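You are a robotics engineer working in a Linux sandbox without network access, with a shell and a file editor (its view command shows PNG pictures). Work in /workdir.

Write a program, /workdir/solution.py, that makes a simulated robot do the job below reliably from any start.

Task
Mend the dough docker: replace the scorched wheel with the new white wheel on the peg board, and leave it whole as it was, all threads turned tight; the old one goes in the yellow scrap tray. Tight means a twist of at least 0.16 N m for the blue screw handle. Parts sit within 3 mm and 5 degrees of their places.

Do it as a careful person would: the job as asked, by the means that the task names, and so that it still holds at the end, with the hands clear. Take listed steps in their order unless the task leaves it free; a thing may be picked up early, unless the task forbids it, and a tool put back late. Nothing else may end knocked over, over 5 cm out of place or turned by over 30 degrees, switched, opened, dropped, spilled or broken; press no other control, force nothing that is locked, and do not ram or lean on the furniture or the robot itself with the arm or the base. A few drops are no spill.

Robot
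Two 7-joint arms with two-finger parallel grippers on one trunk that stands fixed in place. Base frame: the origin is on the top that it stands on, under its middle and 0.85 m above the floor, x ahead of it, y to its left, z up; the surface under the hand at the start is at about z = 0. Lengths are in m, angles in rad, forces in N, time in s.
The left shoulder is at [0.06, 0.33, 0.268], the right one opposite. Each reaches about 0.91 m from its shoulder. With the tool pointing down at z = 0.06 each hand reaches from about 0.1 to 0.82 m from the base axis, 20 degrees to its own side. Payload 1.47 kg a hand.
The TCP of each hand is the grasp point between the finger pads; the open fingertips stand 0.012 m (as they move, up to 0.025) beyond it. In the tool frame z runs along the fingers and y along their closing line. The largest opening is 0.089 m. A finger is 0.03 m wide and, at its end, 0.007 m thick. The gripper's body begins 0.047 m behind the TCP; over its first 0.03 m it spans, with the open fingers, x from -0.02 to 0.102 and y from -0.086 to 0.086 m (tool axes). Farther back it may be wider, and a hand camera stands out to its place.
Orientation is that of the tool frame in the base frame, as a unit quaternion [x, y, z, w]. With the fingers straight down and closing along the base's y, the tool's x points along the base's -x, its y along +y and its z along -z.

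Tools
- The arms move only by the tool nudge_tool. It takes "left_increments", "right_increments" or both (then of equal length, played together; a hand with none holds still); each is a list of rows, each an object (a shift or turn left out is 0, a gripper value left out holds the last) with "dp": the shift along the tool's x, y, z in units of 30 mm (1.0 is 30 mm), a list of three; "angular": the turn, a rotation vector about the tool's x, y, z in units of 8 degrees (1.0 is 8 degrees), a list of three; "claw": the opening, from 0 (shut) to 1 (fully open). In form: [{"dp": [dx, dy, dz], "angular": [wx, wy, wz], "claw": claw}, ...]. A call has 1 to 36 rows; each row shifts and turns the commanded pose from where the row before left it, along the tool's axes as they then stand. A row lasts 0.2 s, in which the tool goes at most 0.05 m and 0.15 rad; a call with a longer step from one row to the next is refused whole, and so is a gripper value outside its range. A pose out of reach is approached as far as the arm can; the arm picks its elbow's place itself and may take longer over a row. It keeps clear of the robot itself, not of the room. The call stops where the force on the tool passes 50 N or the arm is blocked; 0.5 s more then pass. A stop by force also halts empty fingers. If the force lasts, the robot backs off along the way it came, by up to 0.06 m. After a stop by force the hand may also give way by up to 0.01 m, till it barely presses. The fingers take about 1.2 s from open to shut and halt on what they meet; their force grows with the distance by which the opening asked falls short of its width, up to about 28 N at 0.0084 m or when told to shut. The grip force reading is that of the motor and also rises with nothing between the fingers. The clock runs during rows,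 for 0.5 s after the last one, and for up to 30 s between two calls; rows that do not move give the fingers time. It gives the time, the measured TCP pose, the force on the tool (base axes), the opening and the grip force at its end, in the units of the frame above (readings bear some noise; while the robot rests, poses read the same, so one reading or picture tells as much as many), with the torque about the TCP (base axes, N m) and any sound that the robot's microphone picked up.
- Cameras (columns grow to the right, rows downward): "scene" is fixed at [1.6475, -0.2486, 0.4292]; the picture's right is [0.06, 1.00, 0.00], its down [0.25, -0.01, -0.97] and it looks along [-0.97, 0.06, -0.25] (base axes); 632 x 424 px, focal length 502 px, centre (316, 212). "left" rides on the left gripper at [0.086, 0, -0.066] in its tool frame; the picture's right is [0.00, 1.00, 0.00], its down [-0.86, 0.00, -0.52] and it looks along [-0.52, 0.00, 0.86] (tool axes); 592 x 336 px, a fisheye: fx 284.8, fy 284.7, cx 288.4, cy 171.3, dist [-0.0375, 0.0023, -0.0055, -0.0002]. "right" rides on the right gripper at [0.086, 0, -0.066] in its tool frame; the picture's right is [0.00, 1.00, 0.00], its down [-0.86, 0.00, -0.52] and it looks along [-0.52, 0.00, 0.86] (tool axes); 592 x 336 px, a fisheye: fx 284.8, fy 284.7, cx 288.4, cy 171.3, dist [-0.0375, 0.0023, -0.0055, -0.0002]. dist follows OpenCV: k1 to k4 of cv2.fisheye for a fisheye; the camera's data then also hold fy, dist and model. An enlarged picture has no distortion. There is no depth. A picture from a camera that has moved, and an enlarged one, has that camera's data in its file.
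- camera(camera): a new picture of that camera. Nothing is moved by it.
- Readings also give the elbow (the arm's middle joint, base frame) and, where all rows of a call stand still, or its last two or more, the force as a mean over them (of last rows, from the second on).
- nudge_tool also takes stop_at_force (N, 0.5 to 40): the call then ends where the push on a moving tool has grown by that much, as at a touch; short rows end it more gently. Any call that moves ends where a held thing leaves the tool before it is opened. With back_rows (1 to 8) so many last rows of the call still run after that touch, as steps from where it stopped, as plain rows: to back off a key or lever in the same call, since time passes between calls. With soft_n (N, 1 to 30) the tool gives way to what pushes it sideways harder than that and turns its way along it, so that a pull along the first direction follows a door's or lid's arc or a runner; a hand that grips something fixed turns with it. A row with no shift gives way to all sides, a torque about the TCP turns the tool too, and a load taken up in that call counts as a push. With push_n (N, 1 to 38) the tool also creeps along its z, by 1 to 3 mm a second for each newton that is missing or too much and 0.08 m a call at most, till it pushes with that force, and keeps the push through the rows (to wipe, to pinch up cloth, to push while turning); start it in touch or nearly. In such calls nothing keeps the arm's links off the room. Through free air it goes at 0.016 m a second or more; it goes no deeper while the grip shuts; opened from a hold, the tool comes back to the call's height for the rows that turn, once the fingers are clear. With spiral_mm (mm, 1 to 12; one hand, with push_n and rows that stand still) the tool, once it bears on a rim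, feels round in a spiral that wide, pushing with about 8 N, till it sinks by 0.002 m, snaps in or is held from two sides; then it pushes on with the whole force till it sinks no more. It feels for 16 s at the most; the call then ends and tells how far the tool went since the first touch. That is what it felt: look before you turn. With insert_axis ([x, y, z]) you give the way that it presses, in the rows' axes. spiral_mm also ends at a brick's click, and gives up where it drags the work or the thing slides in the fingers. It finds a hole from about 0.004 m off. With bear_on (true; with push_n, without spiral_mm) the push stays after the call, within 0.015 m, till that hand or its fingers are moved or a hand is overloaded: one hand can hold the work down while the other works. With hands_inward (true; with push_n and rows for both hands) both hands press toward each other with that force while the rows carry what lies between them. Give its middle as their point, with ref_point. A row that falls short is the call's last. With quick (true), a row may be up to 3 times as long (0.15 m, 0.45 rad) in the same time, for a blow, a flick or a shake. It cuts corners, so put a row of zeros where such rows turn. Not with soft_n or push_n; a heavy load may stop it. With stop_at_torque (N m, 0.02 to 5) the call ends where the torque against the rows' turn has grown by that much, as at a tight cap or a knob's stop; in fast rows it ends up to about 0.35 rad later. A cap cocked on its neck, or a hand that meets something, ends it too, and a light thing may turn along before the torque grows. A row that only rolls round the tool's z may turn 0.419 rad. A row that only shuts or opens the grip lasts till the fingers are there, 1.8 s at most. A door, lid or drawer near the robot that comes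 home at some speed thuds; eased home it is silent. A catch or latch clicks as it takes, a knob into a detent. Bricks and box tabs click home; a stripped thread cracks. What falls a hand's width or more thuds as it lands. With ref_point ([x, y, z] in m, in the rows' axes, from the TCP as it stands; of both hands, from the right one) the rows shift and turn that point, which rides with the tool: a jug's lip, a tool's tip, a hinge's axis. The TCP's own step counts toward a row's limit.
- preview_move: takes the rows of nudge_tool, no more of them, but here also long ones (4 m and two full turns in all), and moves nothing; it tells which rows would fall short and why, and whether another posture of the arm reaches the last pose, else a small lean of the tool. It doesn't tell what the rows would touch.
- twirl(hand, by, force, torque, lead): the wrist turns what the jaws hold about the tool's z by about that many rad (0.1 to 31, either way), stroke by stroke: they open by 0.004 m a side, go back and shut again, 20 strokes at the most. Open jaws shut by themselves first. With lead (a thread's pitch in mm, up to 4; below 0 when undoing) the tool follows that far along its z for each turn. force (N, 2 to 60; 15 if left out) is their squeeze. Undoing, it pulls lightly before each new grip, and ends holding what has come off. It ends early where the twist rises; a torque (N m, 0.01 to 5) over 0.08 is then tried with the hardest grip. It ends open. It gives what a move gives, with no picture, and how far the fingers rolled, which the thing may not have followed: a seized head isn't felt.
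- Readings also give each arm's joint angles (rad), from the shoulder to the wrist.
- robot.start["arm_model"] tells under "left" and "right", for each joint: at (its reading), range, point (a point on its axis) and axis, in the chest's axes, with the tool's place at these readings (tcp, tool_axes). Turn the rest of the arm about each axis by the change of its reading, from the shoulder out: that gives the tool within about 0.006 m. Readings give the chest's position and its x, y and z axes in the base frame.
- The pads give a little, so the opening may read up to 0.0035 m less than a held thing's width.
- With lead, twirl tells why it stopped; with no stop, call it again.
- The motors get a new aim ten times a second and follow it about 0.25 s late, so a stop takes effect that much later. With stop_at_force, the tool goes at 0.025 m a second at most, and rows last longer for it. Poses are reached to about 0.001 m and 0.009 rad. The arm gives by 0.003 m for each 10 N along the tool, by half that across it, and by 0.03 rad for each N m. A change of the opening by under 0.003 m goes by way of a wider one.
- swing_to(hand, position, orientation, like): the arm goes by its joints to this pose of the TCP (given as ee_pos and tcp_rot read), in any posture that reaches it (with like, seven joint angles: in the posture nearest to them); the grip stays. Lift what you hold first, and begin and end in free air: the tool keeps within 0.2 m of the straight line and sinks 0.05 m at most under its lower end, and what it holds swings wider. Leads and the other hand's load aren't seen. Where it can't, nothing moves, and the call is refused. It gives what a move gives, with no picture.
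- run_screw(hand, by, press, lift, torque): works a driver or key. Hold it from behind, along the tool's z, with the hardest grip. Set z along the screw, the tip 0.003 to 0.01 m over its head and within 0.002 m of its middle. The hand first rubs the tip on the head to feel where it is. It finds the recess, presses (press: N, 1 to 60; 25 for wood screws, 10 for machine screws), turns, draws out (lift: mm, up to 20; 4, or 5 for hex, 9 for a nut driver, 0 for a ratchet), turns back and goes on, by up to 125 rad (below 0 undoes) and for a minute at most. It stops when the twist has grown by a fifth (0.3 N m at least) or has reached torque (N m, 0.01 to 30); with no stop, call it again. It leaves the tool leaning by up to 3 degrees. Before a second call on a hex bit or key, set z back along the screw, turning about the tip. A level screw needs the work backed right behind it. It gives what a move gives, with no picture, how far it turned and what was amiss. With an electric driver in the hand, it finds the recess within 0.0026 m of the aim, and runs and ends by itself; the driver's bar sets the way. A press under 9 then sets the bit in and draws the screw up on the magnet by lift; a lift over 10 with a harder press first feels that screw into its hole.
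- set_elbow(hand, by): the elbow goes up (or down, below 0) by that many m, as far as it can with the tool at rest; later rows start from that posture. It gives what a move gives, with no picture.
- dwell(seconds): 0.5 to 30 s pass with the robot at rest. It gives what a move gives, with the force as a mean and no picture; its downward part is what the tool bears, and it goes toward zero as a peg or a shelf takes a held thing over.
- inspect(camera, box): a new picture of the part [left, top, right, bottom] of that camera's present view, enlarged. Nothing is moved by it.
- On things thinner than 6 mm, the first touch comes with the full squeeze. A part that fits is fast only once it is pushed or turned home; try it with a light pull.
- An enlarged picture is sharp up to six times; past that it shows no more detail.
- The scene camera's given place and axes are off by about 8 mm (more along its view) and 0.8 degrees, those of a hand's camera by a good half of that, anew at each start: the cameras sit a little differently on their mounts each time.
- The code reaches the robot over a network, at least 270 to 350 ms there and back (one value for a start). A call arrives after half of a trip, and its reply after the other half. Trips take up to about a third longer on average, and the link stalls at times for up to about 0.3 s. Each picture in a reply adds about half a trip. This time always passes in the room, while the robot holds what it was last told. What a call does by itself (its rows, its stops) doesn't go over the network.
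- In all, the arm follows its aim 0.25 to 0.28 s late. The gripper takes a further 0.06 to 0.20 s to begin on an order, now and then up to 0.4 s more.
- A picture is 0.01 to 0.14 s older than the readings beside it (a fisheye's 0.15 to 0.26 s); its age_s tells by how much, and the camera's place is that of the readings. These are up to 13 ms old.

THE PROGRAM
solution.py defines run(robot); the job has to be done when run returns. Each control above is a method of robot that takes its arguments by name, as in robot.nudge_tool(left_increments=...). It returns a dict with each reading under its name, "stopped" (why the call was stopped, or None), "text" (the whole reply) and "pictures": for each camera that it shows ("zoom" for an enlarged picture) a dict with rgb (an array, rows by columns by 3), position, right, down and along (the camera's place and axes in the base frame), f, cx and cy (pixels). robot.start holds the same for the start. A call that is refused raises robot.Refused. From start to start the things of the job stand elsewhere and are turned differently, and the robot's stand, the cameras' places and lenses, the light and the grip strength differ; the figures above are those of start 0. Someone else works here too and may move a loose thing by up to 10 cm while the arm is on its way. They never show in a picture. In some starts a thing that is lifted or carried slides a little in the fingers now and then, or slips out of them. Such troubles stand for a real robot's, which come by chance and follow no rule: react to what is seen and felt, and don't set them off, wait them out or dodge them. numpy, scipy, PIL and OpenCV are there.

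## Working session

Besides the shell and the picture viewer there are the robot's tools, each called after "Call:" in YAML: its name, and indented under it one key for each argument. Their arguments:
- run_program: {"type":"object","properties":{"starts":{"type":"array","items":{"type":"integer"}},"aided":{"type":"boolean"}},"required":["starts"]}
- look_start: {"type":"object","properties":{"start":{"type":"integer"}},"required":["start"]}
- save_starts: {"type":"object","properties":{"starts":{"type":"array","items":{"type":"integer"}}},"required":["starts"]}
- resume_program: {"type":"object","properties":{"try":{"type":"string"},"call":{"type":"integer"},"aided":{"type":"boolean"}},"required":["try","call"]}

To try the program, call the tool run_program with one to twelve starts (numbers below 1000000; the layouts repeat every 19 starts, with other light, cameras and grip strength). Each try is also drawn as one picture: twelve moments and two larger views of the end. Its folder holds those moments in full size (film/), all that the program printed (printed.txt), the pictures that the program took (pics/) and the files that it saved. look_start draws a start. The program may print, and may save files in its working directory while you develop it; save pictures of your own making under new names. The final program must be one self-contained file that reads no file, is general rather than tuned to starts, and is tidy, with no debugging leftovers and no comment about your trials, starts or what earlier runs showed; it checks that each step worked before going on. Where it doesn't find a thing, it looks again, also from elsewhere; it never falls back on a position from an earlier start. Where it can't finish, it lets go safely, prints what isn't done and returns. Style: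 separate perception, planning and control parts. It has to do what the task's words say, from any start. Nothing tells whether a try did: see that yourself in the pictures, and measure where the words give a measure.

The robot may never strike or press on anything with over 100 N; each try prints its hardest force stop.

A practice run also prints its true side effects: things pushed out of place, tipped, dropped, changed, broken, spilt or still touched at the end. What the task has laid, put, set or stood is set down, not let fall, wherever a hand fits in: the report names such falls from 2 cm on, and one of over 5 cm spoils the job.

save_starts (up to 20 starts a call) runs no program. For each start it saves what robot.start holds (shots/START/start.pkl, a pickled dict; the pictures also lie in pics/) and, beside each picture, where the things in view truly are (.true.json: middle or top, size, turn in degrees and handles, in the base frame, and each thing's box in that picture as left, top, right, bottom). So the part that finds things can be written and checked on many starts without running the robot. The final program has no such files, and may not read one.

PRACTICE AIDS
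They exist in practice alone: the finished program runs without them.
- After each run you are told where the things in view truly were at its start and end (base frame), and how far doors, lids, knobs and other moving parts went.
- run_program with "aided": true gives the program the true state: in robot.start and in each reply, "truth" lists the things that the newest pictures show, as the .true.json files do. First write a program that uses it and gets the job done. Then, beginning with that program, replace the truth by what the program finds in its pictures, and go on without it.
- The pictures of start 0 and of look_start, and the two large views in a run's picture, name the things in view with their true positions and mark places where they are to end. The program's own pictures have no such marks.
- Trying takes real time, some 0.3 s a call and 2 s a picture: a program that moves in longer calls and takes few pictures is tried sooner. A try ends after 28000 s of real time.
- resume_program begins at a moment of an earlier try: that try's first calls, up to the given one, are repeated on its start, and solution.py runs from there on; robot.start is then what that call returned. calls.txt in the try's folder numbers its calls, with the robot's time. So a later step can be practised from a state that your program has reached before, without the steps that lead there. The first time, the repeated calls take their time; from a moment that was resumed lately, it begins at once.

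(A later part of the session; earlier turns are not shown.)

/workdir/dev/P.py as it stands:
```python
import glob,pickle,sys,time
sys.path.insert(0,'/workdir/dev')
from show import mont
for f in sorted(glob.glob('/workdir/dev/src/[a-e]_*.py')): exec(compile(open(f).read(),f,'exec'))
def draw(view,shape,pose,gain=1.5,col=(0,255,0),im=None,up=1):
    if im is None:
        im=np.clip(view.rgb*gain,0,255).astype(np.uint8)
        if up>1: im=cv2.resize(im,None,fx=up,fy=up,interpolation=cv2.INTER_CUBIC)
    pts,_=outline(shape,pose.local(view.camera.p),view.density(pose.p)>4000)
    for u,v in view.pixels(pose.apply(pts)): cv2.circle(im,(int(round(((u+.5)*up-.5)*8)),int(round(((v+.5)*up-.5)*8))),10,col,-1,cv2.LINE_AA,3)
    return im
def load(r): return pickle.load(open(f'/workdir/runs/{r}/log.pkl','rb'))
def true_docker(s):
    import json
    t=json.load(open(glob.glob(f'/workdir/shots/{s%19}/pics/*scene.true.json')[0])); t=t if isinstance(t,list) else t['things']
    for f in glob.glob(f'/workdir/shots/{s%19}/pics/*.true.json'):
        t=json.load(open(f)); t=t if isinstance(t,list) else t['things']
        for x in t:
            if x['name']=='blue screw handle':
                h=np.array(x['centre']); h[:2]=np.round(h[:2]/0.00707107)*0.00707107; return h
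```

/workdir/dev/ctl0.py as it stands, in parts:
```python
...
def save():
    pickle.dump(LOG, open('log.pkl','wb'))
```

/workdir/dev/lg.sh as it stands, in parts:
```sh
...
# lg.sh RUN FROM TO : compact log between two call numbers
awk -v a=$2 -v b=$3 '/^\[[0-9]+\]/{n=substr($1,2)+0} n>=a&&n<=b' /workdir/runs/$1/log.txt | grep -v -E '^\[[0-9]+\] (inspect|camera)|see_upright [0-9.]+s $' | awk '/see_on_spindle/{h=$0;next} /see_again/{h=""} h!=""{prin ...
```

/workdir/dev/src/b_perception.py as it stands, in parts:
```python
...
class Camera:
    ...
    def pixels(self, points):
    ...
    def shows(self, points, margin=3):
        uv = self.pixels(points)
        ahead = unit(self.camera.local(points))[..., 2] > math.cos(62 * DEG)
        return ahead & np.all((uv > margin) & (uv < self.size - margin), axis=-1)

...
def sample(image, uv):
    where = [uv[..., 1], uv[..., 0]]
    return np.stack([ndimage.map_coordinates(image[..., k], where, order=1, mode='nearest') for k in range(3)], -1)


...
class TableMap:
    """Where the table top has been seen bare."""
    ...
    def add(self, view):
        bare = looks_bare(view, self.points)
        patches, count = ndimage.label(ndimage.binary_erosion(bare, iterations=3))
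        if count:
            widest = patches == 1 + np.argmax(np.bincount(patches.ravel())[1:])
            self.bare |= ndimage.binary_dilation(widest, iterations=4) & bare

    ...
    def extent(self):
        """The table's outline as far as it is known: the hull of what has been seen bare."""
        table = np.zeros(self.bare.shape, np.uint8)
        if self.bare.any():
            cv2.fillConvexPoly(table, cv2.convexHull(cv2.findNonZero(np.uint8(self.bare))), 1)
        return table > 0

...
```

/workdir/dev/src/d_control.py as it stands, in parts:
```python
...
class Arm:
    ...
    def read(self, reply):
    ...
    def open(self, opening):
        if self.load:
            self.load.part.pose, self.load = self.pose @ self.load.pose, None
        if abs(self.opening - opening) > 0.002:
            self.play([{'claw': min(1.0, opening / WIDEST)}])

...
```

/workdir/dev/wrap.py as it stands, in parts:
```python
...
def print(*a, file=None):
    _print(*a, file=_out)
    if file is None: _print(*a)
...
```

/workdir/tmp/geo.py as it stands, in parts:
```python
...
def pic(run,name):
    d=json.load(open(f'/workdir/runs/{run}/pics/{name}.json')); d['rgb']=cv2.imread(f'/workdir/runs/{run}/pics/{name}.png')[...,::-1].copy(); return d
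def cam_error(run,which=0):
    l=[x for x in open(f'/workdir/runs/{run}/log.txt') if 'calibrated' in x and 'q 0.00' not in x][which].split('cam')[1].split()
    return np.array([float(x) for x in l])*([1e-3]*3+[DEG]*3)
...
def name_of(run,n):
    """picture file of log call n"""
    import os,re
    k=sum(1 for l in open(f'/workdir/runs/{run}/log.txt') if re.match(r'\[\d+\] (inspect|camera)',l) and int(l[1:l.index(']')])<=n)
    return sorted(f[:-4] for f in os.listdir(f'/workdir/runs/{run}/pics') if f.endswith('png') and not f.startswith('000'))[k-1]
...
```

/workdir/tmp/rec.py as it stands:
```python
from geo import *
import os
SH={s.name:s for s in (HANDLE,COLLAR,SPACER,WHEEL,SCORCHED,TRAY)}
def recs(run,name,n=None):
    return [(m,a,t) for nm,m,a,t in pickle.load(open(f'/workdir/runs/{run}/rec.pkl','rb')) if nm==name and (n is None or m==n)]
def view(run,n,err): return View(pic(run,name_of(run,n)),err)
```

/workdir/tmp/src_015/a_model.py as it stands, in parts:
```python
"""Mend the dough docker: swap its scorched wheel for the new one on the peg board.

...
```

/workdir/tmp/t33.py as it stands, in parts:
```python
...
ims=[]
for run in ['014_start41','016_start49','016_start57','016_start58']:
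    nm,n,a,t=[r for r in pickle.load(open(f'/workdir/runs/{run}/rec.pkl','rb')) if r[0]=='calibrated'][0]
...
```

```bash
cd /workdir; f() { sed -n "$2,$3p" runs/017_start$1/log.txt | grep -v -E '^\[[0-9]+\] (inspect|camera)|see_upright' | sed -E -e 's/ q( -?[0-9]\.[0-9]){7}//; s/^\[([0-9]+)\] [0-9]+\/[0-9]+/\1/; s/ [0-9.]+s / /; s/ ttilt 0//; s/ tilt 0.0//; s/row [0-9]+ +the force on the tool chang/F/; s/0\.([0-9]{4})/.\1/g; s/ p-?0 / /; s/^ +/ /; s/scorched wheel/sw/g' | cut -c1-${4:-130}; }; echo 62; f 62 236 300; echo 71; f 71 210 296
```

```text
62
 see_again sw q 0.67 p .5503 -.1296 .0105 yaw 3 err 0.3 0.4 -0.5 yaw -0
159 r take.feel n16 p .5499 -.1310 .0302 y-147 p15 w .0691 f -1.2 -0.5 0.2 tz -0.03  
160 r settle.follow n3 p .5497 -.1294 .0306 y-147 p15 w .0685 f 0.2 -0.4 -0.4 tz 0.02  
 see_again sw q 0.66 p .5492 -.1289 .0108 yaw 3 err 0.2 0.1 -0.2 yaw 1
162 r take.grip n1 p .5496 -.1293 .0307 y-147 p15 w .0561 f -0.0 0.0 0.2 tz 0.01  
DROP sw at .5495 -.1294 .0295 rel 0.118 -0.151 0.030
163 r take.feel n5 p .5509 -.1292 .0541 y-147 p15 w .0680 f 0.5 0.2 0.0 tz -0.04  
164 r take.feel n3 p .5507 -.1291 .0537 y-147 p15 w .0680 f -0.2 0.4 -0.2 tz -0.01  
Trying again: the sw slipped out of the right hand.
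== recover sw
165 r rise.follow n5 p .5510 -.1301 .1300 y-147 p15 w .0680 f 0.1 -0.1 0.4 tz 0.02  
== search sw
166 r cross.follow n11 p .4952 -.1555 .4029 y-150 p-20 w .0680 f -0.4 0.2 0.4 tz 0.02  
 see_dropped ['sw q 0.49 p .5526 -.1251 .0071 yaw -0 err 1.6 3.9 -3.9 yaw -2', 'sw q 0.46 p .5530 -.1243 .0068 tilt 0.0 yaw 8 err 
168 r cross.follow n11 p .5359 -.1376 .1167 y-150 w .0680 f 0.1 0.0 -0.6 tz -0.01  
 see_dropped ['sw q 0.58 p .5506 -.1280 .0104 yaw 2 err -0.4 1.0 -0.6 yaw 0', 'sw q 0.58 p .5506 -.1280 .0104 tilt 0.0 yaw 2 err -
 see_any_way sw q 0.58 p .5506 -.1280 .0104 yaw 2 err -0.4 1.0 -0.6 yaw 0
170 r cross.follow n15 p .5797 -.1806 .4032 y-60 p-20 w .0680 f -0.4 0.1 0.6 tz 0.04  
 see_dropped ['sw q 0.34 p .5497 -.1269 .0068 yaw -2 err -1.3 2.1 -4.2 yaw -4', 'sw q 0.32 p .5493 -.1267 .0068 tilt 0.0 yaw 15 er
172 r cross.follow n11 p .5634 -.1463 .1193 y-60 w .0680 f 0.2 0.0 -0.0 tz 0.02  
 see_dropped ['sw q 0.71 p .5505 -.1278 .0103 yaw 2 err -0.5 1.2 -0.7 yaw 0', 'sw q 0.71 p .5505 -.1278 .0103 tilt 0.0 yaw 2 err -
 see_any_way sw q 0.71 p .5505 -.1278 .0103 yaw 2 err -0.5 1.2 -0.7 yaw 0
 shows_hole True
 spikes_present [2, 32, 92, 122, 182, 212, 242, 272, 302]
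 sightings ['scrap tray q 0.95 p .5636 -.1247 .0120 yaw 135 err -0.4 1.3 -1.0 yaw -0']
== take sw
175 r cross.follow n14 p .5490 -.1280 .1038 y-148 p15 w .0680 f 0.1 0.0 -0.0 tz 0.01  
 see_again sw q 0.69 p .5502 -.1281 .0105 yaw 2 err -0.8 0.9 -0.5 yaw 0
177 r settle.follow n3 p .5497 -.1279 .1058 y-147 p15 w .0680 f 0.2 0.1 0.2 tz -0.01  
178 r take.feel n16 p .5502 -.1286 .0315 y-148 p15 w .0680 f 0.0 -0.1 0.5 tz -0.01  
179 r settle.follow n3 p .5500 -.1274 .0308 y-148 p15 w .0680 f 0.3 0.0 -0.1 tz 0.03  
180 r settle.follow n3 p .5502 -.1286 .0307 y-147 p15 w .0680 f 0.1 -0.2 -0.2 tz -0.04  
 see_again sw q 0.66 p .5500 -.1284 .0105 yaw 2 err 0.0 -0.4 -0.5 yaw 0
182 r take.grip n1 p .5502 -.1285 .0308 y-147 p15 w .0560 f 0.2 -0.2 0.3 tz 0.01  
183 r take.feel n15 p .5500 -.1278 .1045 y-147 p15 w .0560 f 0.8 1.1 0.2 tz -0.02  
== put_in_tray right
184 r cross.follow n16 p .5638 -.1247 .1059 y-45 p16 w .0560 f 0.1 0.1 -0.2 tz 0.02  
185 r rise.follow n4 p .5634 -.1249 .1463 y-45 p16 w .0560 f -0.2 -0.0 -0.2 tz 0.01  
 sightings ['scrap tray q 0.95 p .5632 -.1251 .0115 yaw 135 err -0.8 -0.1 -1.5 yaw -0']
 see_in_hand sw q 0.86 p .0058 .0011 .0195 tilt 1.5 yaw 104 err -0.2 0.8 -1.0 yaw 0 slid 0.5 1.1 -0.1
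188 r settle.follow n7 p .5631 -.1260 .0663 y-45 p15 w .0560 f 0.3 0.1 -0.5 tz -0.01  
189 r lower.feel n8 p .5631 -.1262 .0372 y-45 p15 w .0560 f -0.1 -0.8 -0.3 tz 0.01  
190 r lower.feel n11 p .5629 -.1255 .0309 y-46 p15 w .0560 f 0.2 -0.4 0.9 tz -0.04 STOP F 
191 r release.open n1 p .5630 -.1263 .0309 y-46 p15 w .0630 f -0.1 -0.2 0.4 tz -0.03  
192 r rise.follow n5 p .5624 -.1265 .1059 y-45 p15 w .0630 f -0.3 -0.3 0.2 tz 0.01  
 see_again sw q 0.79 p .5627 -.1244 .0107 yaw 104 err -0.3 0.6 -0.3 yaw 0
71
DROP sw at .7000 -.0884 .2011 rel 0.091 -0.144 0.201
147 r cross.follow n10 p .7203 -.0879 .1999 y-45 p14 w .0676 f 0.0 0.1 0.8 tz 0.00  ['heard: thud']
148 r cross.follow n3 p .7202 -.0879 .1985 y-45 p14 w .0676 f -0.3 0.0 0.1 tz 0.00  
Trying again: the sw slipped out of the right hand.
== recover sw
149 r rise.follow n6 p .7192 -.0873 .2738 y-45 p14 w .0676 f -0.0 -0.2 0.2 tz 0.00  
== search sw
150 r cross.follow n22 p .6903 -.1383 .4055 y-120 p-20 w .0676 f 0.2 -0.2 -0.1 tz -0.02  
 see_dropped ['sw q 0.52 p .6822 -.0882 .0071 yaw 13 err -1.8 1.8 -24.9 yaw -0', 'sw q 0.38 p .6837 -.0900 .0068 tilt 0.0 yaw 5 er
152 r cross.follow n11 p .6714 -.1090 .1184 y-120 w .0676 f 0.3 0.1 -0.1 tz -0.01  
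 see_dropped ['sw q 0.16 p .6771 -.0977 .0076 yaw 9 err -6.9 -7.7 -24.4 yaw -4']
 see_any_way sw q 0.81 p .6845 -.0906 .0320 tilt 0.1 yaw 12 err 0.5 -0.6 0.0 yaw -1
 shows_hole True
 spikes_present [42, 102, 132, 222, 252, 312]
 sightings ['scrap tray q 0.58 p .7381 -.0930 .0141 yaw 135 err -4.9 -1.0 1.1 yaw -0']
== take sw
155 r cross.follow n7 p .6835 -.0900 .1221 y-152 w .0676 f 0.2 -0.1 0.1 tz 0.00  
 see_again sw q 0.80 p .6843 -.0907 .0317 yaw 12 err 0.3 -0.7 -0.3 yaw -1
157 r take.feel n15 p .6853 -.0908 .0494 y-153 w .0676 f 0.7 0.5 0.8 tz 0.00  
158 r settle.follow n3 p .6845 -.0909 .0481 y-152 w .0676 f 0.1 0.1 0.1 tz -0.02  
159 r settle.follow n3 p .6845 -.0909 .0481 y-152 w .0676 f 0.3 -0.2 -0.1 tz 0.00  
160 r settle.follow n3 p .6843 -.0909 .0492 y-153 w .0676 f -0.1 0.0 0.1 tz -0.03  
 see_again sw q 0.83 p .6843 -.0905 .0318 yaw 12 err 0.3 -0.5 -0.2 yaw -1
162 r take.grip n1 p .6844 -.0909 .0495 y-153 w .0542 f -0.1 0.0 0.2 tz -0.03  
DROP sw at .6845 -.0909 .0516 rel 0.076 -0.147 0.052
163 r take.feel n5 p .6841 -.0901 .0732 y-153 w .0660 f -0.1 -0.8 0.1 tz 0.00  
164 r take.feel n3 p .6842 -.0902 .0733 y-153 w .0660 f -0.1 -0.1 -0.1 tz -0.02  
Trying again: the sw slipped out of the right hand.
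== recover sw
165 r recover.open n1 p .6842 -.0902 .0733 y-153 w .0692 f 0.1 -0.1 0.1 tz 0.01  
166 r rise.follow n5 p .6840 -.0897 .1493 y-153 w .0692 f -0.4 -0.1 0.5 tz 0.01  
== search sw
167 r cross.follow n10 p .6332 -.1206 .4011 y-150 p-20 w .0692 f -0.1 -0.4 0.3 tz 0.04  
 see_dropped ['sw q 0.26 p .7068 -.0835 .0069 yaw -2 err 7.8 2.5 -15.1 yaw -7 ttilt 45', 'sw q 0.23 p .6905 -.0789 .0069 tilt 0.0 
169 r cross.follow n11 p .6638 -.1028 .1190 y-150 w .0692 f 0.1 0.1 -0.2 tz -0.03  
 see_dropped ['sw q 0.18 p .7019 -.0875 .0057 yaw 6 err 2.9 -1.5 -16.3 yaw 1 ttilt 45', 'sw q 0.17 p .7020 -.0857 .0066 tilt 0.0 y
 see_any_way sw q 0.61 p .6907 -.0669 .0066 tilt 78.1 yaw -155 err -8.3 19.1 -15.4 yaw -10 ttilt 45
 spikes_present [265, 295, 325, 355]
 sightings ['scrap tray q 0.59 p .7431 -.0931 .0126 yaw 135 err 1.1 -1.1 -0.4 yaw -0']
== make_room sw
== drag sw
172 r drag.open n1 p .6637 -.1029 .1190 y-150 w .0000 f -0.1 -0.1 0.0 tz 0.02  
173 r cross.follow n5 p .6978 -.0611 .1288 y-135 p-15 w .0000 f 0.4 0.3 -0.1 tz 0.02  
 see_again sw q 0.38 p .6955 -.0692 .0058 tilt 78.9 yaw -153 err -3.5 16.8 -16.2 yaw -8 ttilt 45
Trying again: the sw is not where it was.
== recover sw
175 r recover.open n1 p .6969 -.0612 .1288 y-135 p-15 w .0693 f 0.1 -0.1 0.1 tz 0.02  
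176 r rise.follow n5 p .6975 -.0617 .2039 y-135 p-15 w .0693 f -0.2 0.2 0.7 tz 0.05  
== search sw
177 r cross.follow n9 p .6600 -.1180 .4048 y-120 p-20 w .0693 f -0.3 -0.1 0.3 tz -0.02  
 see_dropped ['sw q 0.36 p .6914 -.0805 .0068 yaw 1 err -7.6 5.5 -15.2 yaw -4 ttilt 45', 'sw q 0.20 p .7114 -.0848 .0069 tilt 0.0 
179 r cross.follow n11 p .6810 -.1005 .1166 y-120 w .0693 f 0.3 -0.0 -0.5 tz -0.03  
 see_dropped ['sw q 0.19 p .6868 -.0877 .0081 yaw 12 err -12.2 -1.7 -13.9 yaw 7 ttilt 45', 'sw q 0.17 p .7022 -.0898 .0060 tilt 0.
 see_any_way sw q 0.54 p .6903 -.0705 .0083 tilt 89.8 yaw -135 err -8.7 15.5 -13.7 yaw 10 ttilt 45
181 r cross.follow n15 p .6399 -.0365 .4034 y150 p-20 w .0693 f -0.6 -0.1 0.3 tz -0.03  
 see_dropped ['sw q 0.30 p .7094 -.0863 .0070 yaw 23 err 10.4 -0.3 -15.0 yaw -12 ttilt 45', 'sw q 0.26 p .7098 -.0865 .0071 tilt 0
183 r cross.follow n19 p .7625 -.3229 .2824 y60 p35 w .0693 f -0.2 0.1 0.2 tz 0.00  
 see_dropped ['sw q 0.28 p .6879 -.0721 .0066 yaw 1 err -11.1 13.9 -15.4 yaw -4 ttilt 45', 'sw q 0.21 p .6890 -.0736 .0067 tilt 0.
185 r cross.follow n36 p .6769 -.4213 .2387 y62 p35 w .0708 f 0.6 0.9 0.4 tz 0.00 STOP row 7  the force on the tool passe ['stops 
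Looking from elsewhere: the right hand was stopped.
186 r rise.follow n5 p .6780 -.4203 .3128 y61 p36 w .0724 f 0.1 -0.2 0.4 tz 0.01  ['stops so far: 1, the hardest at 50 N']
== stretch
187 r cross.follow n7 p .5846 -.4083 .4286 y61 p-1 w .0724 f -0.3 -0.1 0.0 tz -0.02  ['stops so far: 1, the hardest at 50 N']
188 r stretch.swing n0 p .2597 -.3601 .4296 y-64 w .0724 f -0.9 -0.4 -0.4 tz 0.03  ['stops so far: 1, the hardest at 50 N']
```

```bash
cd /workdir; cat > tmp/f.sh <<'EOF'
#!/bin/bash
sed -n "$2,$3p" /workdir/runs/$1/log.txt | grep -v -E '^\[[0-9]+\] (inspect|camera)|see_upright' | sed -E -e 's/ q( -?[0-9]\.[0-9]){7}//; s/^\[([0-9]+)\] [0-9]+\/[0-9]+/\1/; s/ [0-9.]+s / /; s/ ttilt 0//; s/ tilt 0.0//; s/row [0-9]+ +the force on the tool chang/F/; s/0\.([0-9]{4})/.\1/g; s/ p-?0 / /; s/^ +/ /; s/scorched wheel/sw/g; s/\[.stops so far[^]]*\]//' | cut -c1-${4:-130}
EOF
chmod +x tmp/f.sh; tmp/f.sh 017_start68 215 262 110; for s in 61 62 64 65 66 68 69 70; do echo -n "$s: "; awk '/^DROP scorched/{print "D",$7} /see_any_way.*scorched/{print "seen",$8,$9,$10}' runs/017_start$s/log.txt | tr '\n' ' '; echo; done; grep 'see_any_way.*scorched' runs/014_start49/log.txt | cut -c1-90; python3 - <<'EOF'
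import json,glob
for f in glob.glob('/workdir/shots/0/pics/*scene.true.json'):
    t=json.load(open(f)); t=t if isinstance(t,list) else t['things']
    for x in t:
        if 'wheel' not in x['name'] and 'spacer' not in x['name']: print({k:v for k,v in x.items() if k!='box'})
EOF
```

```text
DROP sw at .4757 -.0996 .2714 rel 0.044 -0.051 0.271
152 r cross.follow n4 p .4998 -.1286 .2871 y-37 w .0660 f 0.1 0.0 0.6 tz 0.03  ['heard: thud']
153 r cross.follow n3 p .4993 -.1286 .2870 y-37 w .0660 f 0.0 -0.0 0.1 tz 0.00  
Trying again: the sw slipped out of the right hand.
== recover sw
154 r recover.open n1 p .4993 -.1285 .2869 y-37 w .0693 f 0.1 0.1 -0.0 tz 0.00  
155 r rise.follow n6 p .4977 -.1257 .3633 y-37 w .0693 f 0.0 -0.0 -0.1 tz 0.00  
== search sw
156 r cross.follow n7 p .5303 -.1810 .4039 y-60 p-20 w .0693 f 0.2 -0.1 0.3 tz 0.00  
 see_dropped ['sw q 0.44 p .5965 -.4591 .0067 yaw 19 err -2.5 -0.1 -0.3 yaw -8', 'sw q 0.40 p .5962 -.4592 .00
158 r cross.follow n15 p .5697 -.3677 .2369 y-78 p-8 w .0728 f -0.5 0.0 0.3 tz 0.00 STOP row 10 the force on t
Looking from elsewhere: the right hand was stopped.
159 r rise.follow n6 p .5685 -.3663 .3122 y-78 p-8 w .0700 f -0.2 0.1 0.1 tz 0.00  
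160 r cross.follow n11 p .5283 -.1833 .0992 y-60 p-20 w .0694 f 0.3 0.2 -0.3 tz -0.03  
 see_dropped []
 see_any_way sw q 0.00 p .4993 -.1286 .0069 yaw 0 err -86.7 352.4 -0.1 yaw 7
162 r cross.follow n15 p .4478 -.1559 .4101 y-150 p-20 w .0699 f -0.7 -0.3 0.1 tz 0.00  
 see_dropped ['sw q 0.40 p .5841 -.4801 .0072 yaw 25 err -1.9 0.9 0.2 yaw 2', 'sw q 0.40 p .5843 -.4801 .0072 
164 r cross.follow n15 p .5786 -.4828 .1452 y-179 p-5 w .0699 f -0.2 6.8 38.6 tz 0.50  
== stretch
165 r cross.follow n11 p .5771 -.4840 .3987 y180 p5 w .0699 f -0.5 0.4 0.7 tz 0.00  
166 r rise.follow n4 p .5763 -.4832 .4305 y180 p5 w .0699 f -0.2 0.2 0.2 tz 0.03  
167 r stretch.swing n0 p .5619 -.4793 .4298 y-180 w .0699 f -0.1 -0.2 -0.4 tz 0.03  
168 r cross.follow n11 p .5739 -.4815 .1429 y180 p-4 w .0697 f 3.1 1.5 34.6 tz 0.05  
== stretch
169 r cross.follow n11 p .5760 -.4831 .4012 y180 p3 w .0700 f -0.7 0.1 0.7 tz 0.01  
170 r stretch.swing n0 p .5619 -.4798 .4301 y180 w .0697 f 0.4 0.6 0.0 tz -0.01  
171 r cross.follow n11 p .5740 -.4803 .1426 y-180 p-4 w .0697 f 2.9 1.0 32.1 tz 0.07  
Looking from elsewhere: the right hand does not get to its place.
172 r rise.follow n6 p .5677 -.4792 .1923 y-180 w .0701 f -0.3 0.3 0.3 tz 0.03  
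173 r cross.follow n14 p .6670 -.1584 .4018 y-150 p-20 w .0701 f -0.1 0.4 0.2 tz 0.01  
 see_dropped []
175 r cross.follow n20 p .5336 -.0237 .3511 y-30 p20 w .0701 f 0.1 0.2 -0.1 tz -0.01  
 see_dropped ['sw q 0.39 p .5443 -.5147 .0075 yaw 24 err -2.7 3.3 0.5 yaw 10', 'sw q 0.33 p .5444 -.5145 .0076
177 r cross.follow n19 p .5453 -.5364 .1152 y-90 w .0694 f -0.2 -0.6 -0.1 tz 0.02  
 see_dropped ['sw q 0.37 p .5475 -.5144 .0105 yaw 11 err 0.5 3.6 3.5 yaw -3', 'sw q 0.33 p .5488 -.5155 .0083 
61: D 0.2011 seen 0.5945 -0.1384 0.0067 
62: D 0.1125 seen 0.5501 -0.1293 0.0105 D 0.0295 seen 0.5506 -0.1280 0.0104 seen 0.5505 -0.1278 0.0103 
64: D 0.1783 seen 0.3951 -0.0743 0.0064 
65: D 0.2191 seen 0.4668 -0.0736 0.0065 seen 0.5383 -0.0805 0.0069 seen 0.5831 -0.1308 0.0065 
66: D 0.2179 seen 0.5344 -0.0971 0.0068 D 0.0846 seen 0.5997 -0.1668 0.0109 
68: D 0.2714 seen 0.4993 -0.1286 0.0069 seen 0.5475 -0.5144 0.0105 seen 0.5469 -0.5182 0.0067 D 0.0856 seen 0.5822 -0.2101 0.0105 seen 0.5659 -0.1972 0.0105 
69: D 0.2198 seen 0.5105 -0.2047 0.0064 seen 0.5404 -0.1848 0.0065 
70: D 0.1787 seen 0.5981 -0.0695 0.0071 
    see_any_way 25.3s scorched wheel q 0.54 p 0.5815 -0.2080 0.0144 tilt 0.0 yaw 13 
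    see_any_way 24.8s scorched wheel q 0.62 p 0.5776 -0.2114 0.0142 tilt 0.0 yaw 13 
{'name': 'steel collar', 'centre': [0.537, -0.014, 0.221], 'size': [0.034, 0.034, 0.012], 'yaw': 135.0, 'tilt': 0, 'foot_top_z': [0.215, 0.227]}
{'name': 'blue screw handle', 'centre': [0.537, -0.014, 0.267], 'size': [0.03, 0.026, 0.074], 'yaw': 135.0, 'tilt': 0, 'foot_top_z': [0.23, 0.304]}
{'name': 'docker scrap', 'top': [0.672, -0.163, 0.004], 'size': [0.114, 0.094], 'yaw': 135.0}
```

View /workdir/runs/017_start68/film.png

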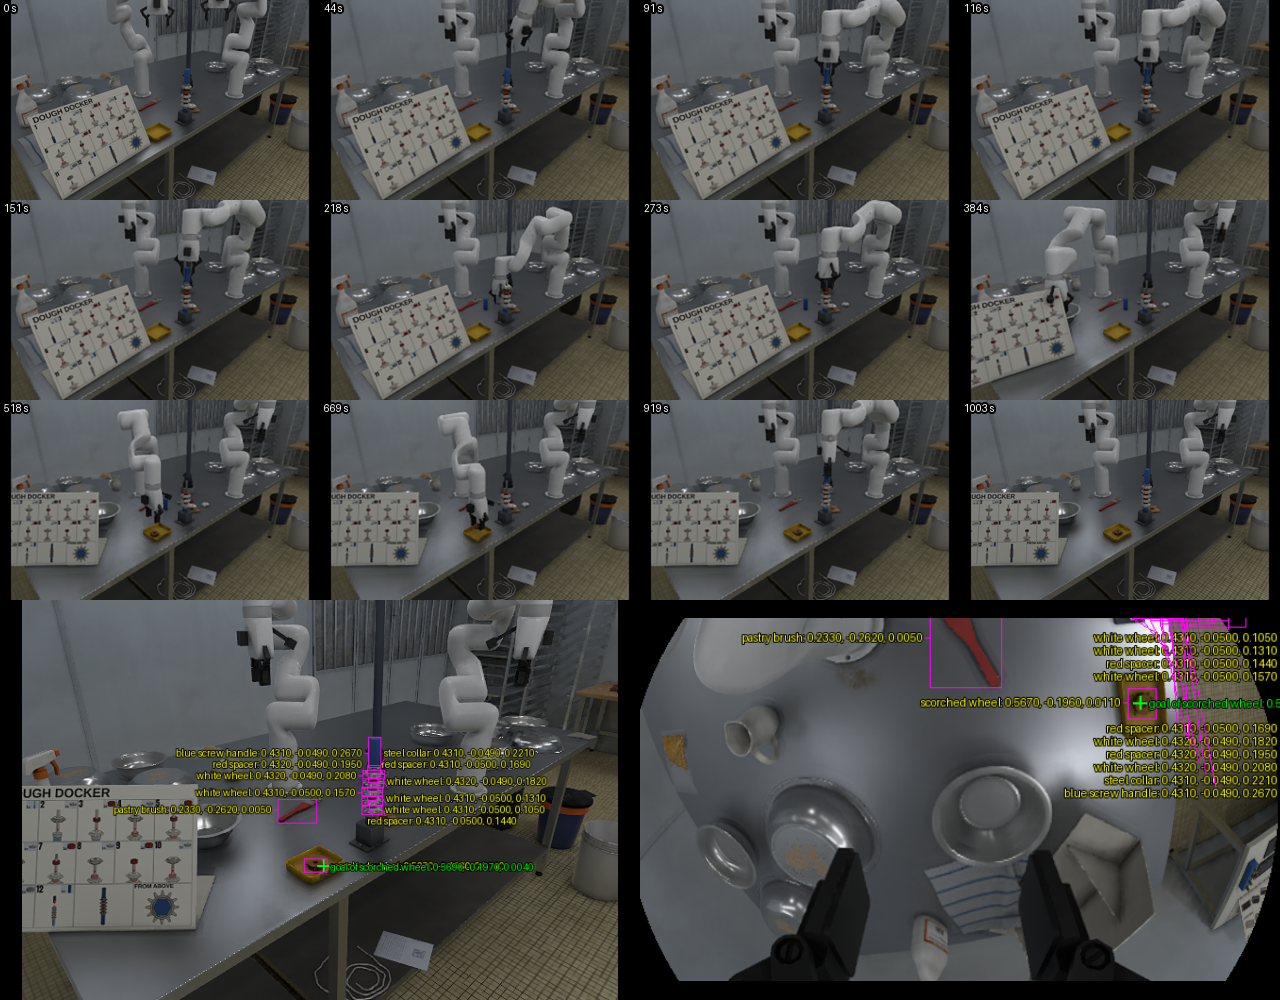

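```bash
cd /workdir/tmp; cat geo.py | head -30; cat > t36.py <<'EOF'
from rec import *
from PIL import Image
def im(run,n,w=None):
    a=np.array(pic(run,name_of(run,n))['rgb']); a=np.clip(a*1.4,0,255).astype(np.uint8)
    return a
top=np.hstack([im('017_start68',157),im('017_start71',178)])
mid=np.hstack([im('017_start60',184),im('017_start67',[n for n,a,t in recs('017_start67','see_dropped') if a[1]=='scorched wheel'][0])])
bot=np.hstack([cv2.resize(im(r,n),(296,296)) for r,n in (('017_start60',186),('017_start71',170),('017_start71',174),('017_start71',180))])
Image.fromarray(np.vstack([top,mid,bot])).save('a.png')
EOF
python3 t36.py
```

```text
import sys; sys.path.insert(0,'/workdir/dev')
from P import *
import json
def pic(run,name):
    d=json.load(open(f'/workdir/runs/{run}/pics/{name}.json')); d['rgb']=cv2.imread(f'/workdir/runs/{run}/pics/{name}.png')[...,::-1].copy(); return d
def cam_error(run,which=0):
    l=[x for x in open(f'/workdir/runs/{run}/log.txt') if 'calibrated' in x and 'q 0.00' not in x][which].split('cam')[1].split()
    return np.array([float(x) for x in l])*([1e-3]*3+[DEG]*3)
def ortho(v,c,z,half=0.08,n=400,yaw=135*DEG):
    g=np.linspace(-half,half,n); X,Y=np.meshgrid(g,g); pts=Pose.upright(at_height(c,z),yaw).apply(np.stack([X,-Y,0*X],-1))
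    im=np.clip(sample(v.rgb,v.pixels(pts))*1.6,0,255).astype(np.uint8)
    for k in range(0,n,int(n*0.01/2/half)): im[k,::4]=(0,255,0); im[::4,k]=(0,255,0)
    return im
if 0:
    r='010_start26'; e=cam_error(r); v=View(pic(r,'247_left'),e); v2=View(pic(r,'229_left'),e)
    mont([ortho(v,[.431,.021],0.005),ortho(v,[.431,.021],0.06),ortho(v,[.26,.209],0.008,yaw=118*DEG),ortho(v2,[.431,.021],0.005),ortho(v2,[.431,.021],0.0,0.16),ortho(v2,[.26,.209],0.008,yaw=118*DEG)],3,400,'/workdir/tmp/a.png')
def name_of(run,n):
    """picture file of log call n"""
    import os,re
    k=sum(1 for l in open(f'/workdir/runs/{run}/log.txt') if re.match(r'\[\d+\] (inspect|camera)',l) and int(l[1:l.index(']')])<=n)
    return sorted(f[:-4] for f in os.listdir(f'/workdir/runs/{run}/pics') if f.endswith('png') and not f.startswith('000'))[k-1]
def sheet(items,cols,H,g=1.5):
    mont([np.clip(pic(r,name_of(r,n))['rgb']*g,0,255).astype(np.uint8) for r,n in items],cols,H,'/workdir/tmp/a.png',[f'{r[-2:]}:{n}' for r,n in items])
```

View /workdir/tmp/a.png

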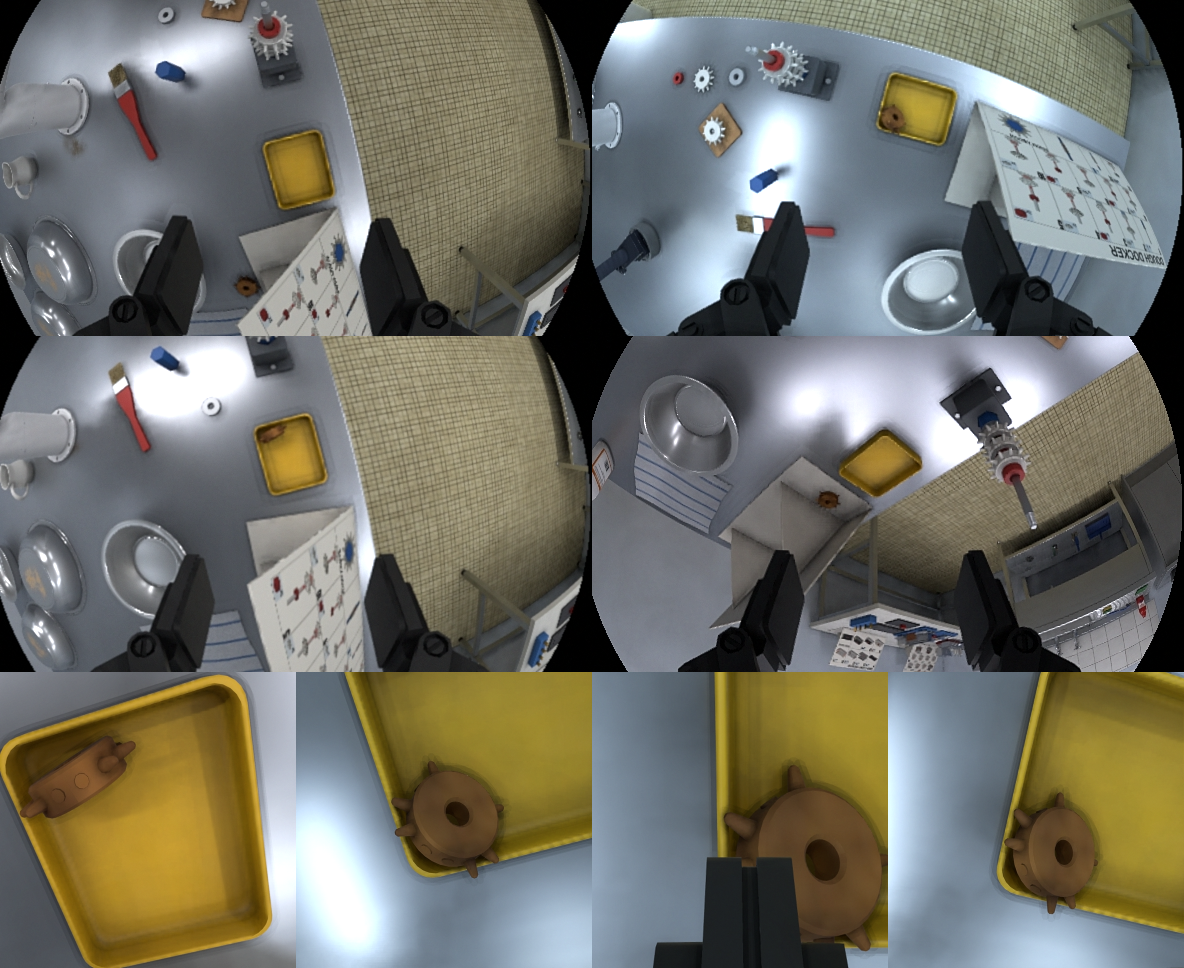

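```bash
cd /workdir/tmp; cat > t37.py <<'EOF'
from rec import *
import re
from PIL import Image
ims=[]
for run in ['016_start46','016_start49','016_start51','016_start53','016_start56','017_start68','017_start71','017_start60']:
    L=open(f'/workdir/runs/{run}/log.txt').read().split('\n')
    cams=[(int(l[1:l.index(']')]),'left' in l) for l in L if re.match(r'\[\d+\] camera',l)]
    err=[cam_error(run,0),cam_error(run,-1)]
    T=TableMap(); use=cams[:2]
    if run[:3]=='017': use=use+[c for c in cams if not c[1]][:2]
    for n,left in use:
        v=view(run,n,err[not left]); T.add(v)
    v=view(run,use[-1][0] if run[:3]=='017' else use[0][0],err[run[:3]=='017'])
    im=np.clip(sample(v.rgb,v.pixels(T.points))*1.3,0,255)*v.shows(T.points)[...,None]
    im[T.bare]=im[T.bare]*0.5+[0,110,0]; im[T.extent()&~T.bare]=im[T.extent()&~T.bare]*0.6+[100,0,0]
    ims.append(cv2.resize(im[::-1,::-1].astype(np.uint8),None,fx=2,fy=2,interpolation=cv2.INTER_NEAREST))
ims.append(ims[0]*0)
Image.fromarray(np.vstack([np.hstack(ims[i:i+3]) for i in (0,3,6)])).save('a.png')
EOF
python3 t37.py
```

```text
(no output)
```

View /workdir/tmp/a.png

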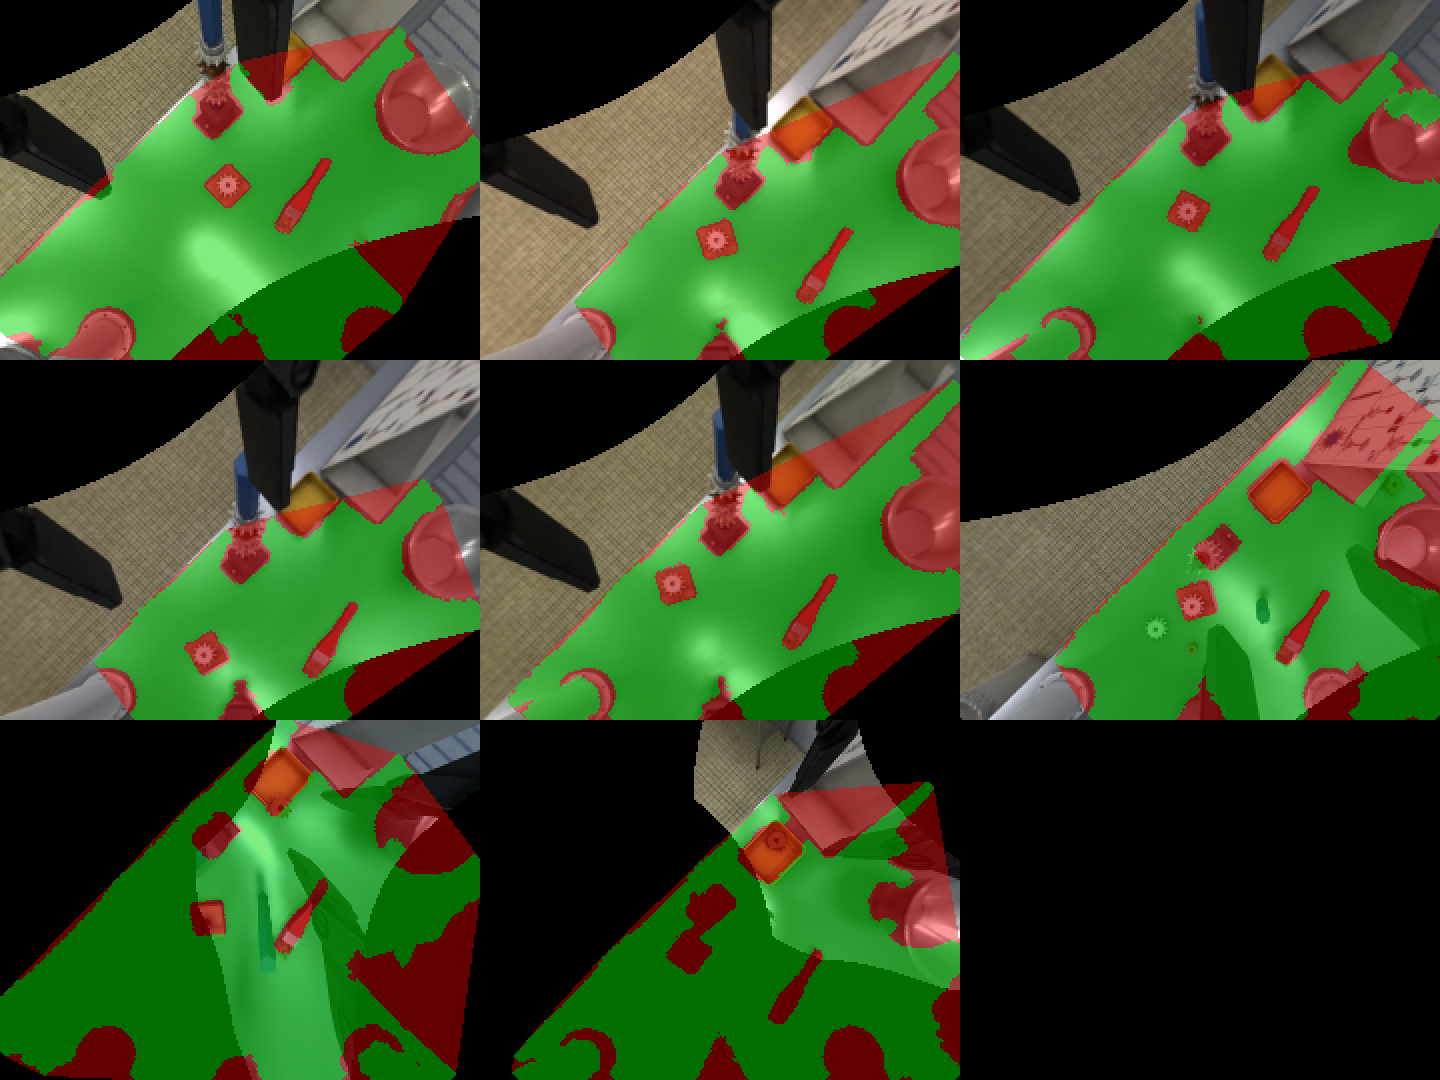

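```bash
cd /workdir; tmp/f.sh 017_start63 158 222 125 | grep -v 'settle.follow'; echo 64; n=$(grep -n 'does not come to' runs/017_start64/log.txt | cut -d: -f1); tmp/f.sh 017_start64 $((n-10)) $((n+1)) 120; echo 69; n=$(grep -n -m1 'fingers met' runs/017_start69/log.txt | cut -d: -f1); tmp/f.sh 017_start69 $((n-8)) $((n+24)) 120 | grep -v see_dropped
```

```text
DROP spacer at .4362 -.0248 .2679 rel -0.031 -0.011 0.268
112 l cross.follow n3 p .4054 -.0347 .2889 y-142 w .0376 f -1.2 1.1 -0.4 tz -0.01  
113 l cross.follow n3 p .4050 -.0350 .2886 y-142 w .0376 f -0.1 0.2 -0.0 tz 0.01  
Trying again: the spacer slipped out of the left hand.
== recover spacer
114 l rise.follow n6 p .4050 -.0355 .3627 y-143 w .0376 f -0.4 0.1 -0.1 tz -0.03  
== search spacer
115 l cross.follow n5 p .3529 -.0656 .4055 y-150 p-20 w .0376 f -0.3 0.1 0.5 tz -0.03  
 see_dropped ['spacer q 0.50 p .2485 -.1982 .0128 tilt 90.0 yaw -134 err -218.5 -184.2 -156.2 yaw 89', 'spacer q 0.48 p .3487
117 l cross.follow n19 p .2473 -.1386 .1081 y90 p-20 w .0376 f 0.0 -0.4 -0.2 tz -0.01  
 see_dropped ['spacer q 0.43 p .2460 -.2061 .0129 tilt 90.0 yaw -121 err -221.0 -192.1 -156.1 yaw 102', 'spacer q 0.34 p .255
 see_any_way spacer q 0.43 p .2460 -.2061 .0129 tilt 90.0 yaw -121 err -221.0 -192.1 -156.1 yaw 102
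119 l cross.follow n15 p .3909 -.0432 .1176 y30 p20 w .0376 f 0.1 0.2 -0.1 tz 0.00  
 see_dropped []
 see_any_way spacer q 0.00 p .4050 -.0350 .0060 yaw 0 err -62.0 -21.0 -163.0 yaw -137
121 l cross.follow n34 p .3704 -.2266 .1155 y-120 p35 w .0376 f 0.5 -0.1 -0.1 tz 0.00  
 see_dropped ['spacer q 0.29 p .3491 -.2721 .0068 yaw 0 err -117.9 -258.1 -162.2 yaw -137', 'spacer q 0.23 p .3555 -.2627 .01
 see_any_way spacer q 0.74 p .3596 -.2488 .0259 tilt 35.3 yaw -120 err -107.4 -234.8 -143.1 yaw 103
== take spacer
123 l cross.follow n3 p .3640 -.2431 .1152 y-122 p30 w .0376 f -0.1 0.0 -0.2 tz 0.01  
 see_again spacer q 0.69 p .3596 -.2508 .0294 tilt 36.2 yaw -120 err -107.4 -236.8 -139.6 yaw 103
126 l take.feel n16 p .3653 -.2446 .0416 y-123 p30 w .0376 f 0.0 -0.3 0.6 tz 0.01  
 see_again spacer q 0.00 p .3596 -.2508 .0294 tilt 36.2 yaw -120 err -107.4 -236.8 -139.6 yaw 103
Trying again: the spacer is not where it was.
== recover spacer
132 l rise.follow n5 p .3638 -.2431 .1171 y-123 p30 w .0376 f -0.3 0.1 0.5 tz 0.00  
== search spacer
133 l cross.follow n36 p .3902 -.2008 .4049 y60 p-20 w .0376 f 0.2 -0.0 0.1 tz -0.04  
134 l cross.follow n2 p .3902 -.2007 .4050 y60 p-20 w .0376 f -0.1 0.0 -0.2 tz -0.01  
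 see_dropped ['spacer q 0.60 p .3452 -.2791 .0130 tilt 90.0 yaw 149 err -121.8 -265.1 -156.0 yaw 12', 'spacer q 0.53 p .5367 
136 l cross.follow n31 p .4065 -.2451 .1899 y-150 p20 w .0376 f -0.3 -0.6 -0.4 tz 0.04  
 see_dropped ['spacer q 0.33 p .3507 -.2748 .0055 yaw 0 err -116.3 -260.8 -163.5 yaw -137', 'spacer q 0.30 p .3545 -.2738 .01
 see_any_way spacer q 0.70 p .3553 -.2700 .0231 tilt 52.5 yaw -125 err -111.7 -256.0 -145.9 yaw 98
== stretch
138 l cross.follow n10 p .3341 -.1238 .4291 y-150 w .0376 f -0.1 0.5 0.2 tz 0.02  
139 l stretch.swing n0 p .2598 .3597 .4300 y63 w .0376 f 0.4 -0.3 -0.9 tz 0.00  
== stretch
140 r stretch.swing n0 p .4840 -.0126 .4301 y-53 w .0891 f 0.1 -0.5 -0.5 tz -0.01  
== calibrate right white wheel
141 r cross.follow n6 p .4789 -.0328 .2930 y-60 w .0891 f 0.1 0.1 -0.1 tz 0.00  
 calibrated white wheel q 0.00 p .4674 -.0143 .1823 yaw 15 err 0.4 -0.3 25.3 yaw -2 cam 0.0 0.0 0.0 0.00 0.00 0.00
143 r cross.follow n15 p .4481 -.0263 .2913 y-150 w .0891 f 0.1 0.2 -0.3 tz -0.01  
 calibrated white wheel q 0.00 p .4674 -.0143 .1823 yaw 15 err 0.4 -0.3 25.3 yaw -2 cam 0.0 0.0 0.0 0.00 0.00 0.00
Trying again: the right camera does not show the white wheel.
64
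165 r cross.follow n15 p .5571 -.1305 .1090 y-46 p-28 w .0562 f -0.0 0.4 -0.1 tz -0.02  
166 r rise.follow n4 p .5560 -.1309 .1491 y-46 p-28 w .0562 f -0.4 -0.0 -0.1 tz 0.01  
 sightings ['scrap tray q 0.62 p .5642 -.1259 .0126 yaw 135 err -1.8 1.1 -0.4 yaw -0']
 see_in_hand sw q 0.84 p -.0087 .0006 .0199 yaw 105 err -0.6 1.1 -0.4 yaw -0 slid -0.8 0.6 -0.4
169 r settle.follow n7 p .5731 -.1283 .0733 y-45 p-27 w .0562 f 0.1 0.1 -0.2 tz -0.03  ['the right forearm leant on some
170 r settle.follow n3 p .5687 -.1250 .0734 y-45 p-28 w .0562 f 0.2 0.3 -0.4 tz 0.02  ['the right forearm leant on somet
171 r settle.follow n3 p .5681 -.1277 .0727 y-45 p-28 w .0562 f -0.1 0.2 -0.1 tz -0.04  ['the right forearm leant on som
172 r settle.follow n3 p .5697 -.1278 .0731 y-45 p-28 w .0562 f 0.1 -0.3 -0.4 tz 0.02  ['the right forearm leant on some
Trying again: the right hand does not come to its place.
== recover sw
69
 spikes_present [20, 80, 170, 230, 260, 350]
== take sw
146 r cross.follow n7 p .5126 -.2038 .0988 y-84 w .0674 f 0.0 0.1 0.2 tz 0.03  
 see_again sw q 0.69 p .5105 -.2047 .0065 yaw 20 err 0.5 0.3 -0.5 yaw 0 ttilt 180
148 r settle.follow n3 p .5098 -.2052 .0986 y-85 w .0674 f 0.2 0.2 0.0 tz 0.01  
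149 r take.feel n16 p .5102 -.2059 .0292 y-85 w .0681 f 0.6 -0.5 0.2 tz 0.00 STOP F 
Trying again: the fingers met something on their way to the sw.
== recover sw
150 r rise.follow n5 p .5091 -.2067 .1042 y-85 w .0675 f -0.1 -0.2 0.5 tz 0.01  
== take sw
151 r cross.follow n7 p .5108 -.2040 .0992 y-55 w .0675 f -0.2 0.1 0.1 tz -0.01  
 see_again sw q 0.75 p .5104 -.2046 .0066 yaw 20 err 0.4 0.4 -0.4 yaw 0 ttilt 180
153 r take.feel n16 p .5116 -.2038 .0292 y-55 w .0675 f 0.0 -0.1 0.6 tz -0.01 STOP F 
Trying again: the fingers met something on their way to the sw.
== recover sw
154 r rise.follow n5 p .5108 -.2035 .1036 y-55 w .0675 f 0.0 -0.1 0.3 tz -0.02  
== make_room sw
== drag sw
155 r drag.open n1 p .5107 -.2034 .1033 y-55 w .0000 f -0.1 0.1 -0.1 tz 0.00  
156 r cross.follow n3 p .5110 -.2051 .1129 y-60 w .0000 f 0.2 -0.2 0.2 tz -0.03  
 see_again sw q 0.72 p .5103 -.2047 .0067 yaw 20 err 0.3 0.3 -0.3 yaw 0 ttilt 180
158 r settle.follow n5 p .5100 -.2043 .0591 y-60 w .0000 f 0.1 0.3 0.2 tz -0.03  
159 r drag.feel n19 p .5098 -.2041 .0383 y-60 w .0000 f 0.4 -0.7 0.3 tz -0.02 STOP F 
160 r make_room.drag n24 p .5431 -.1826 .0384 y-60 w .0000 f -0.8 -0.9 3.3 tz -0.03  
161 r rise.follow n6 p .5427 -.1819 .1115 y-60 w .0000 f -0.2 0.3 0.2 tz -0.02  
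162 r cross.follow n3 p .5558 -.2033 .1163 y-60 w .0000 f 0.2 -0.3 0.1 tz -0.01  
```

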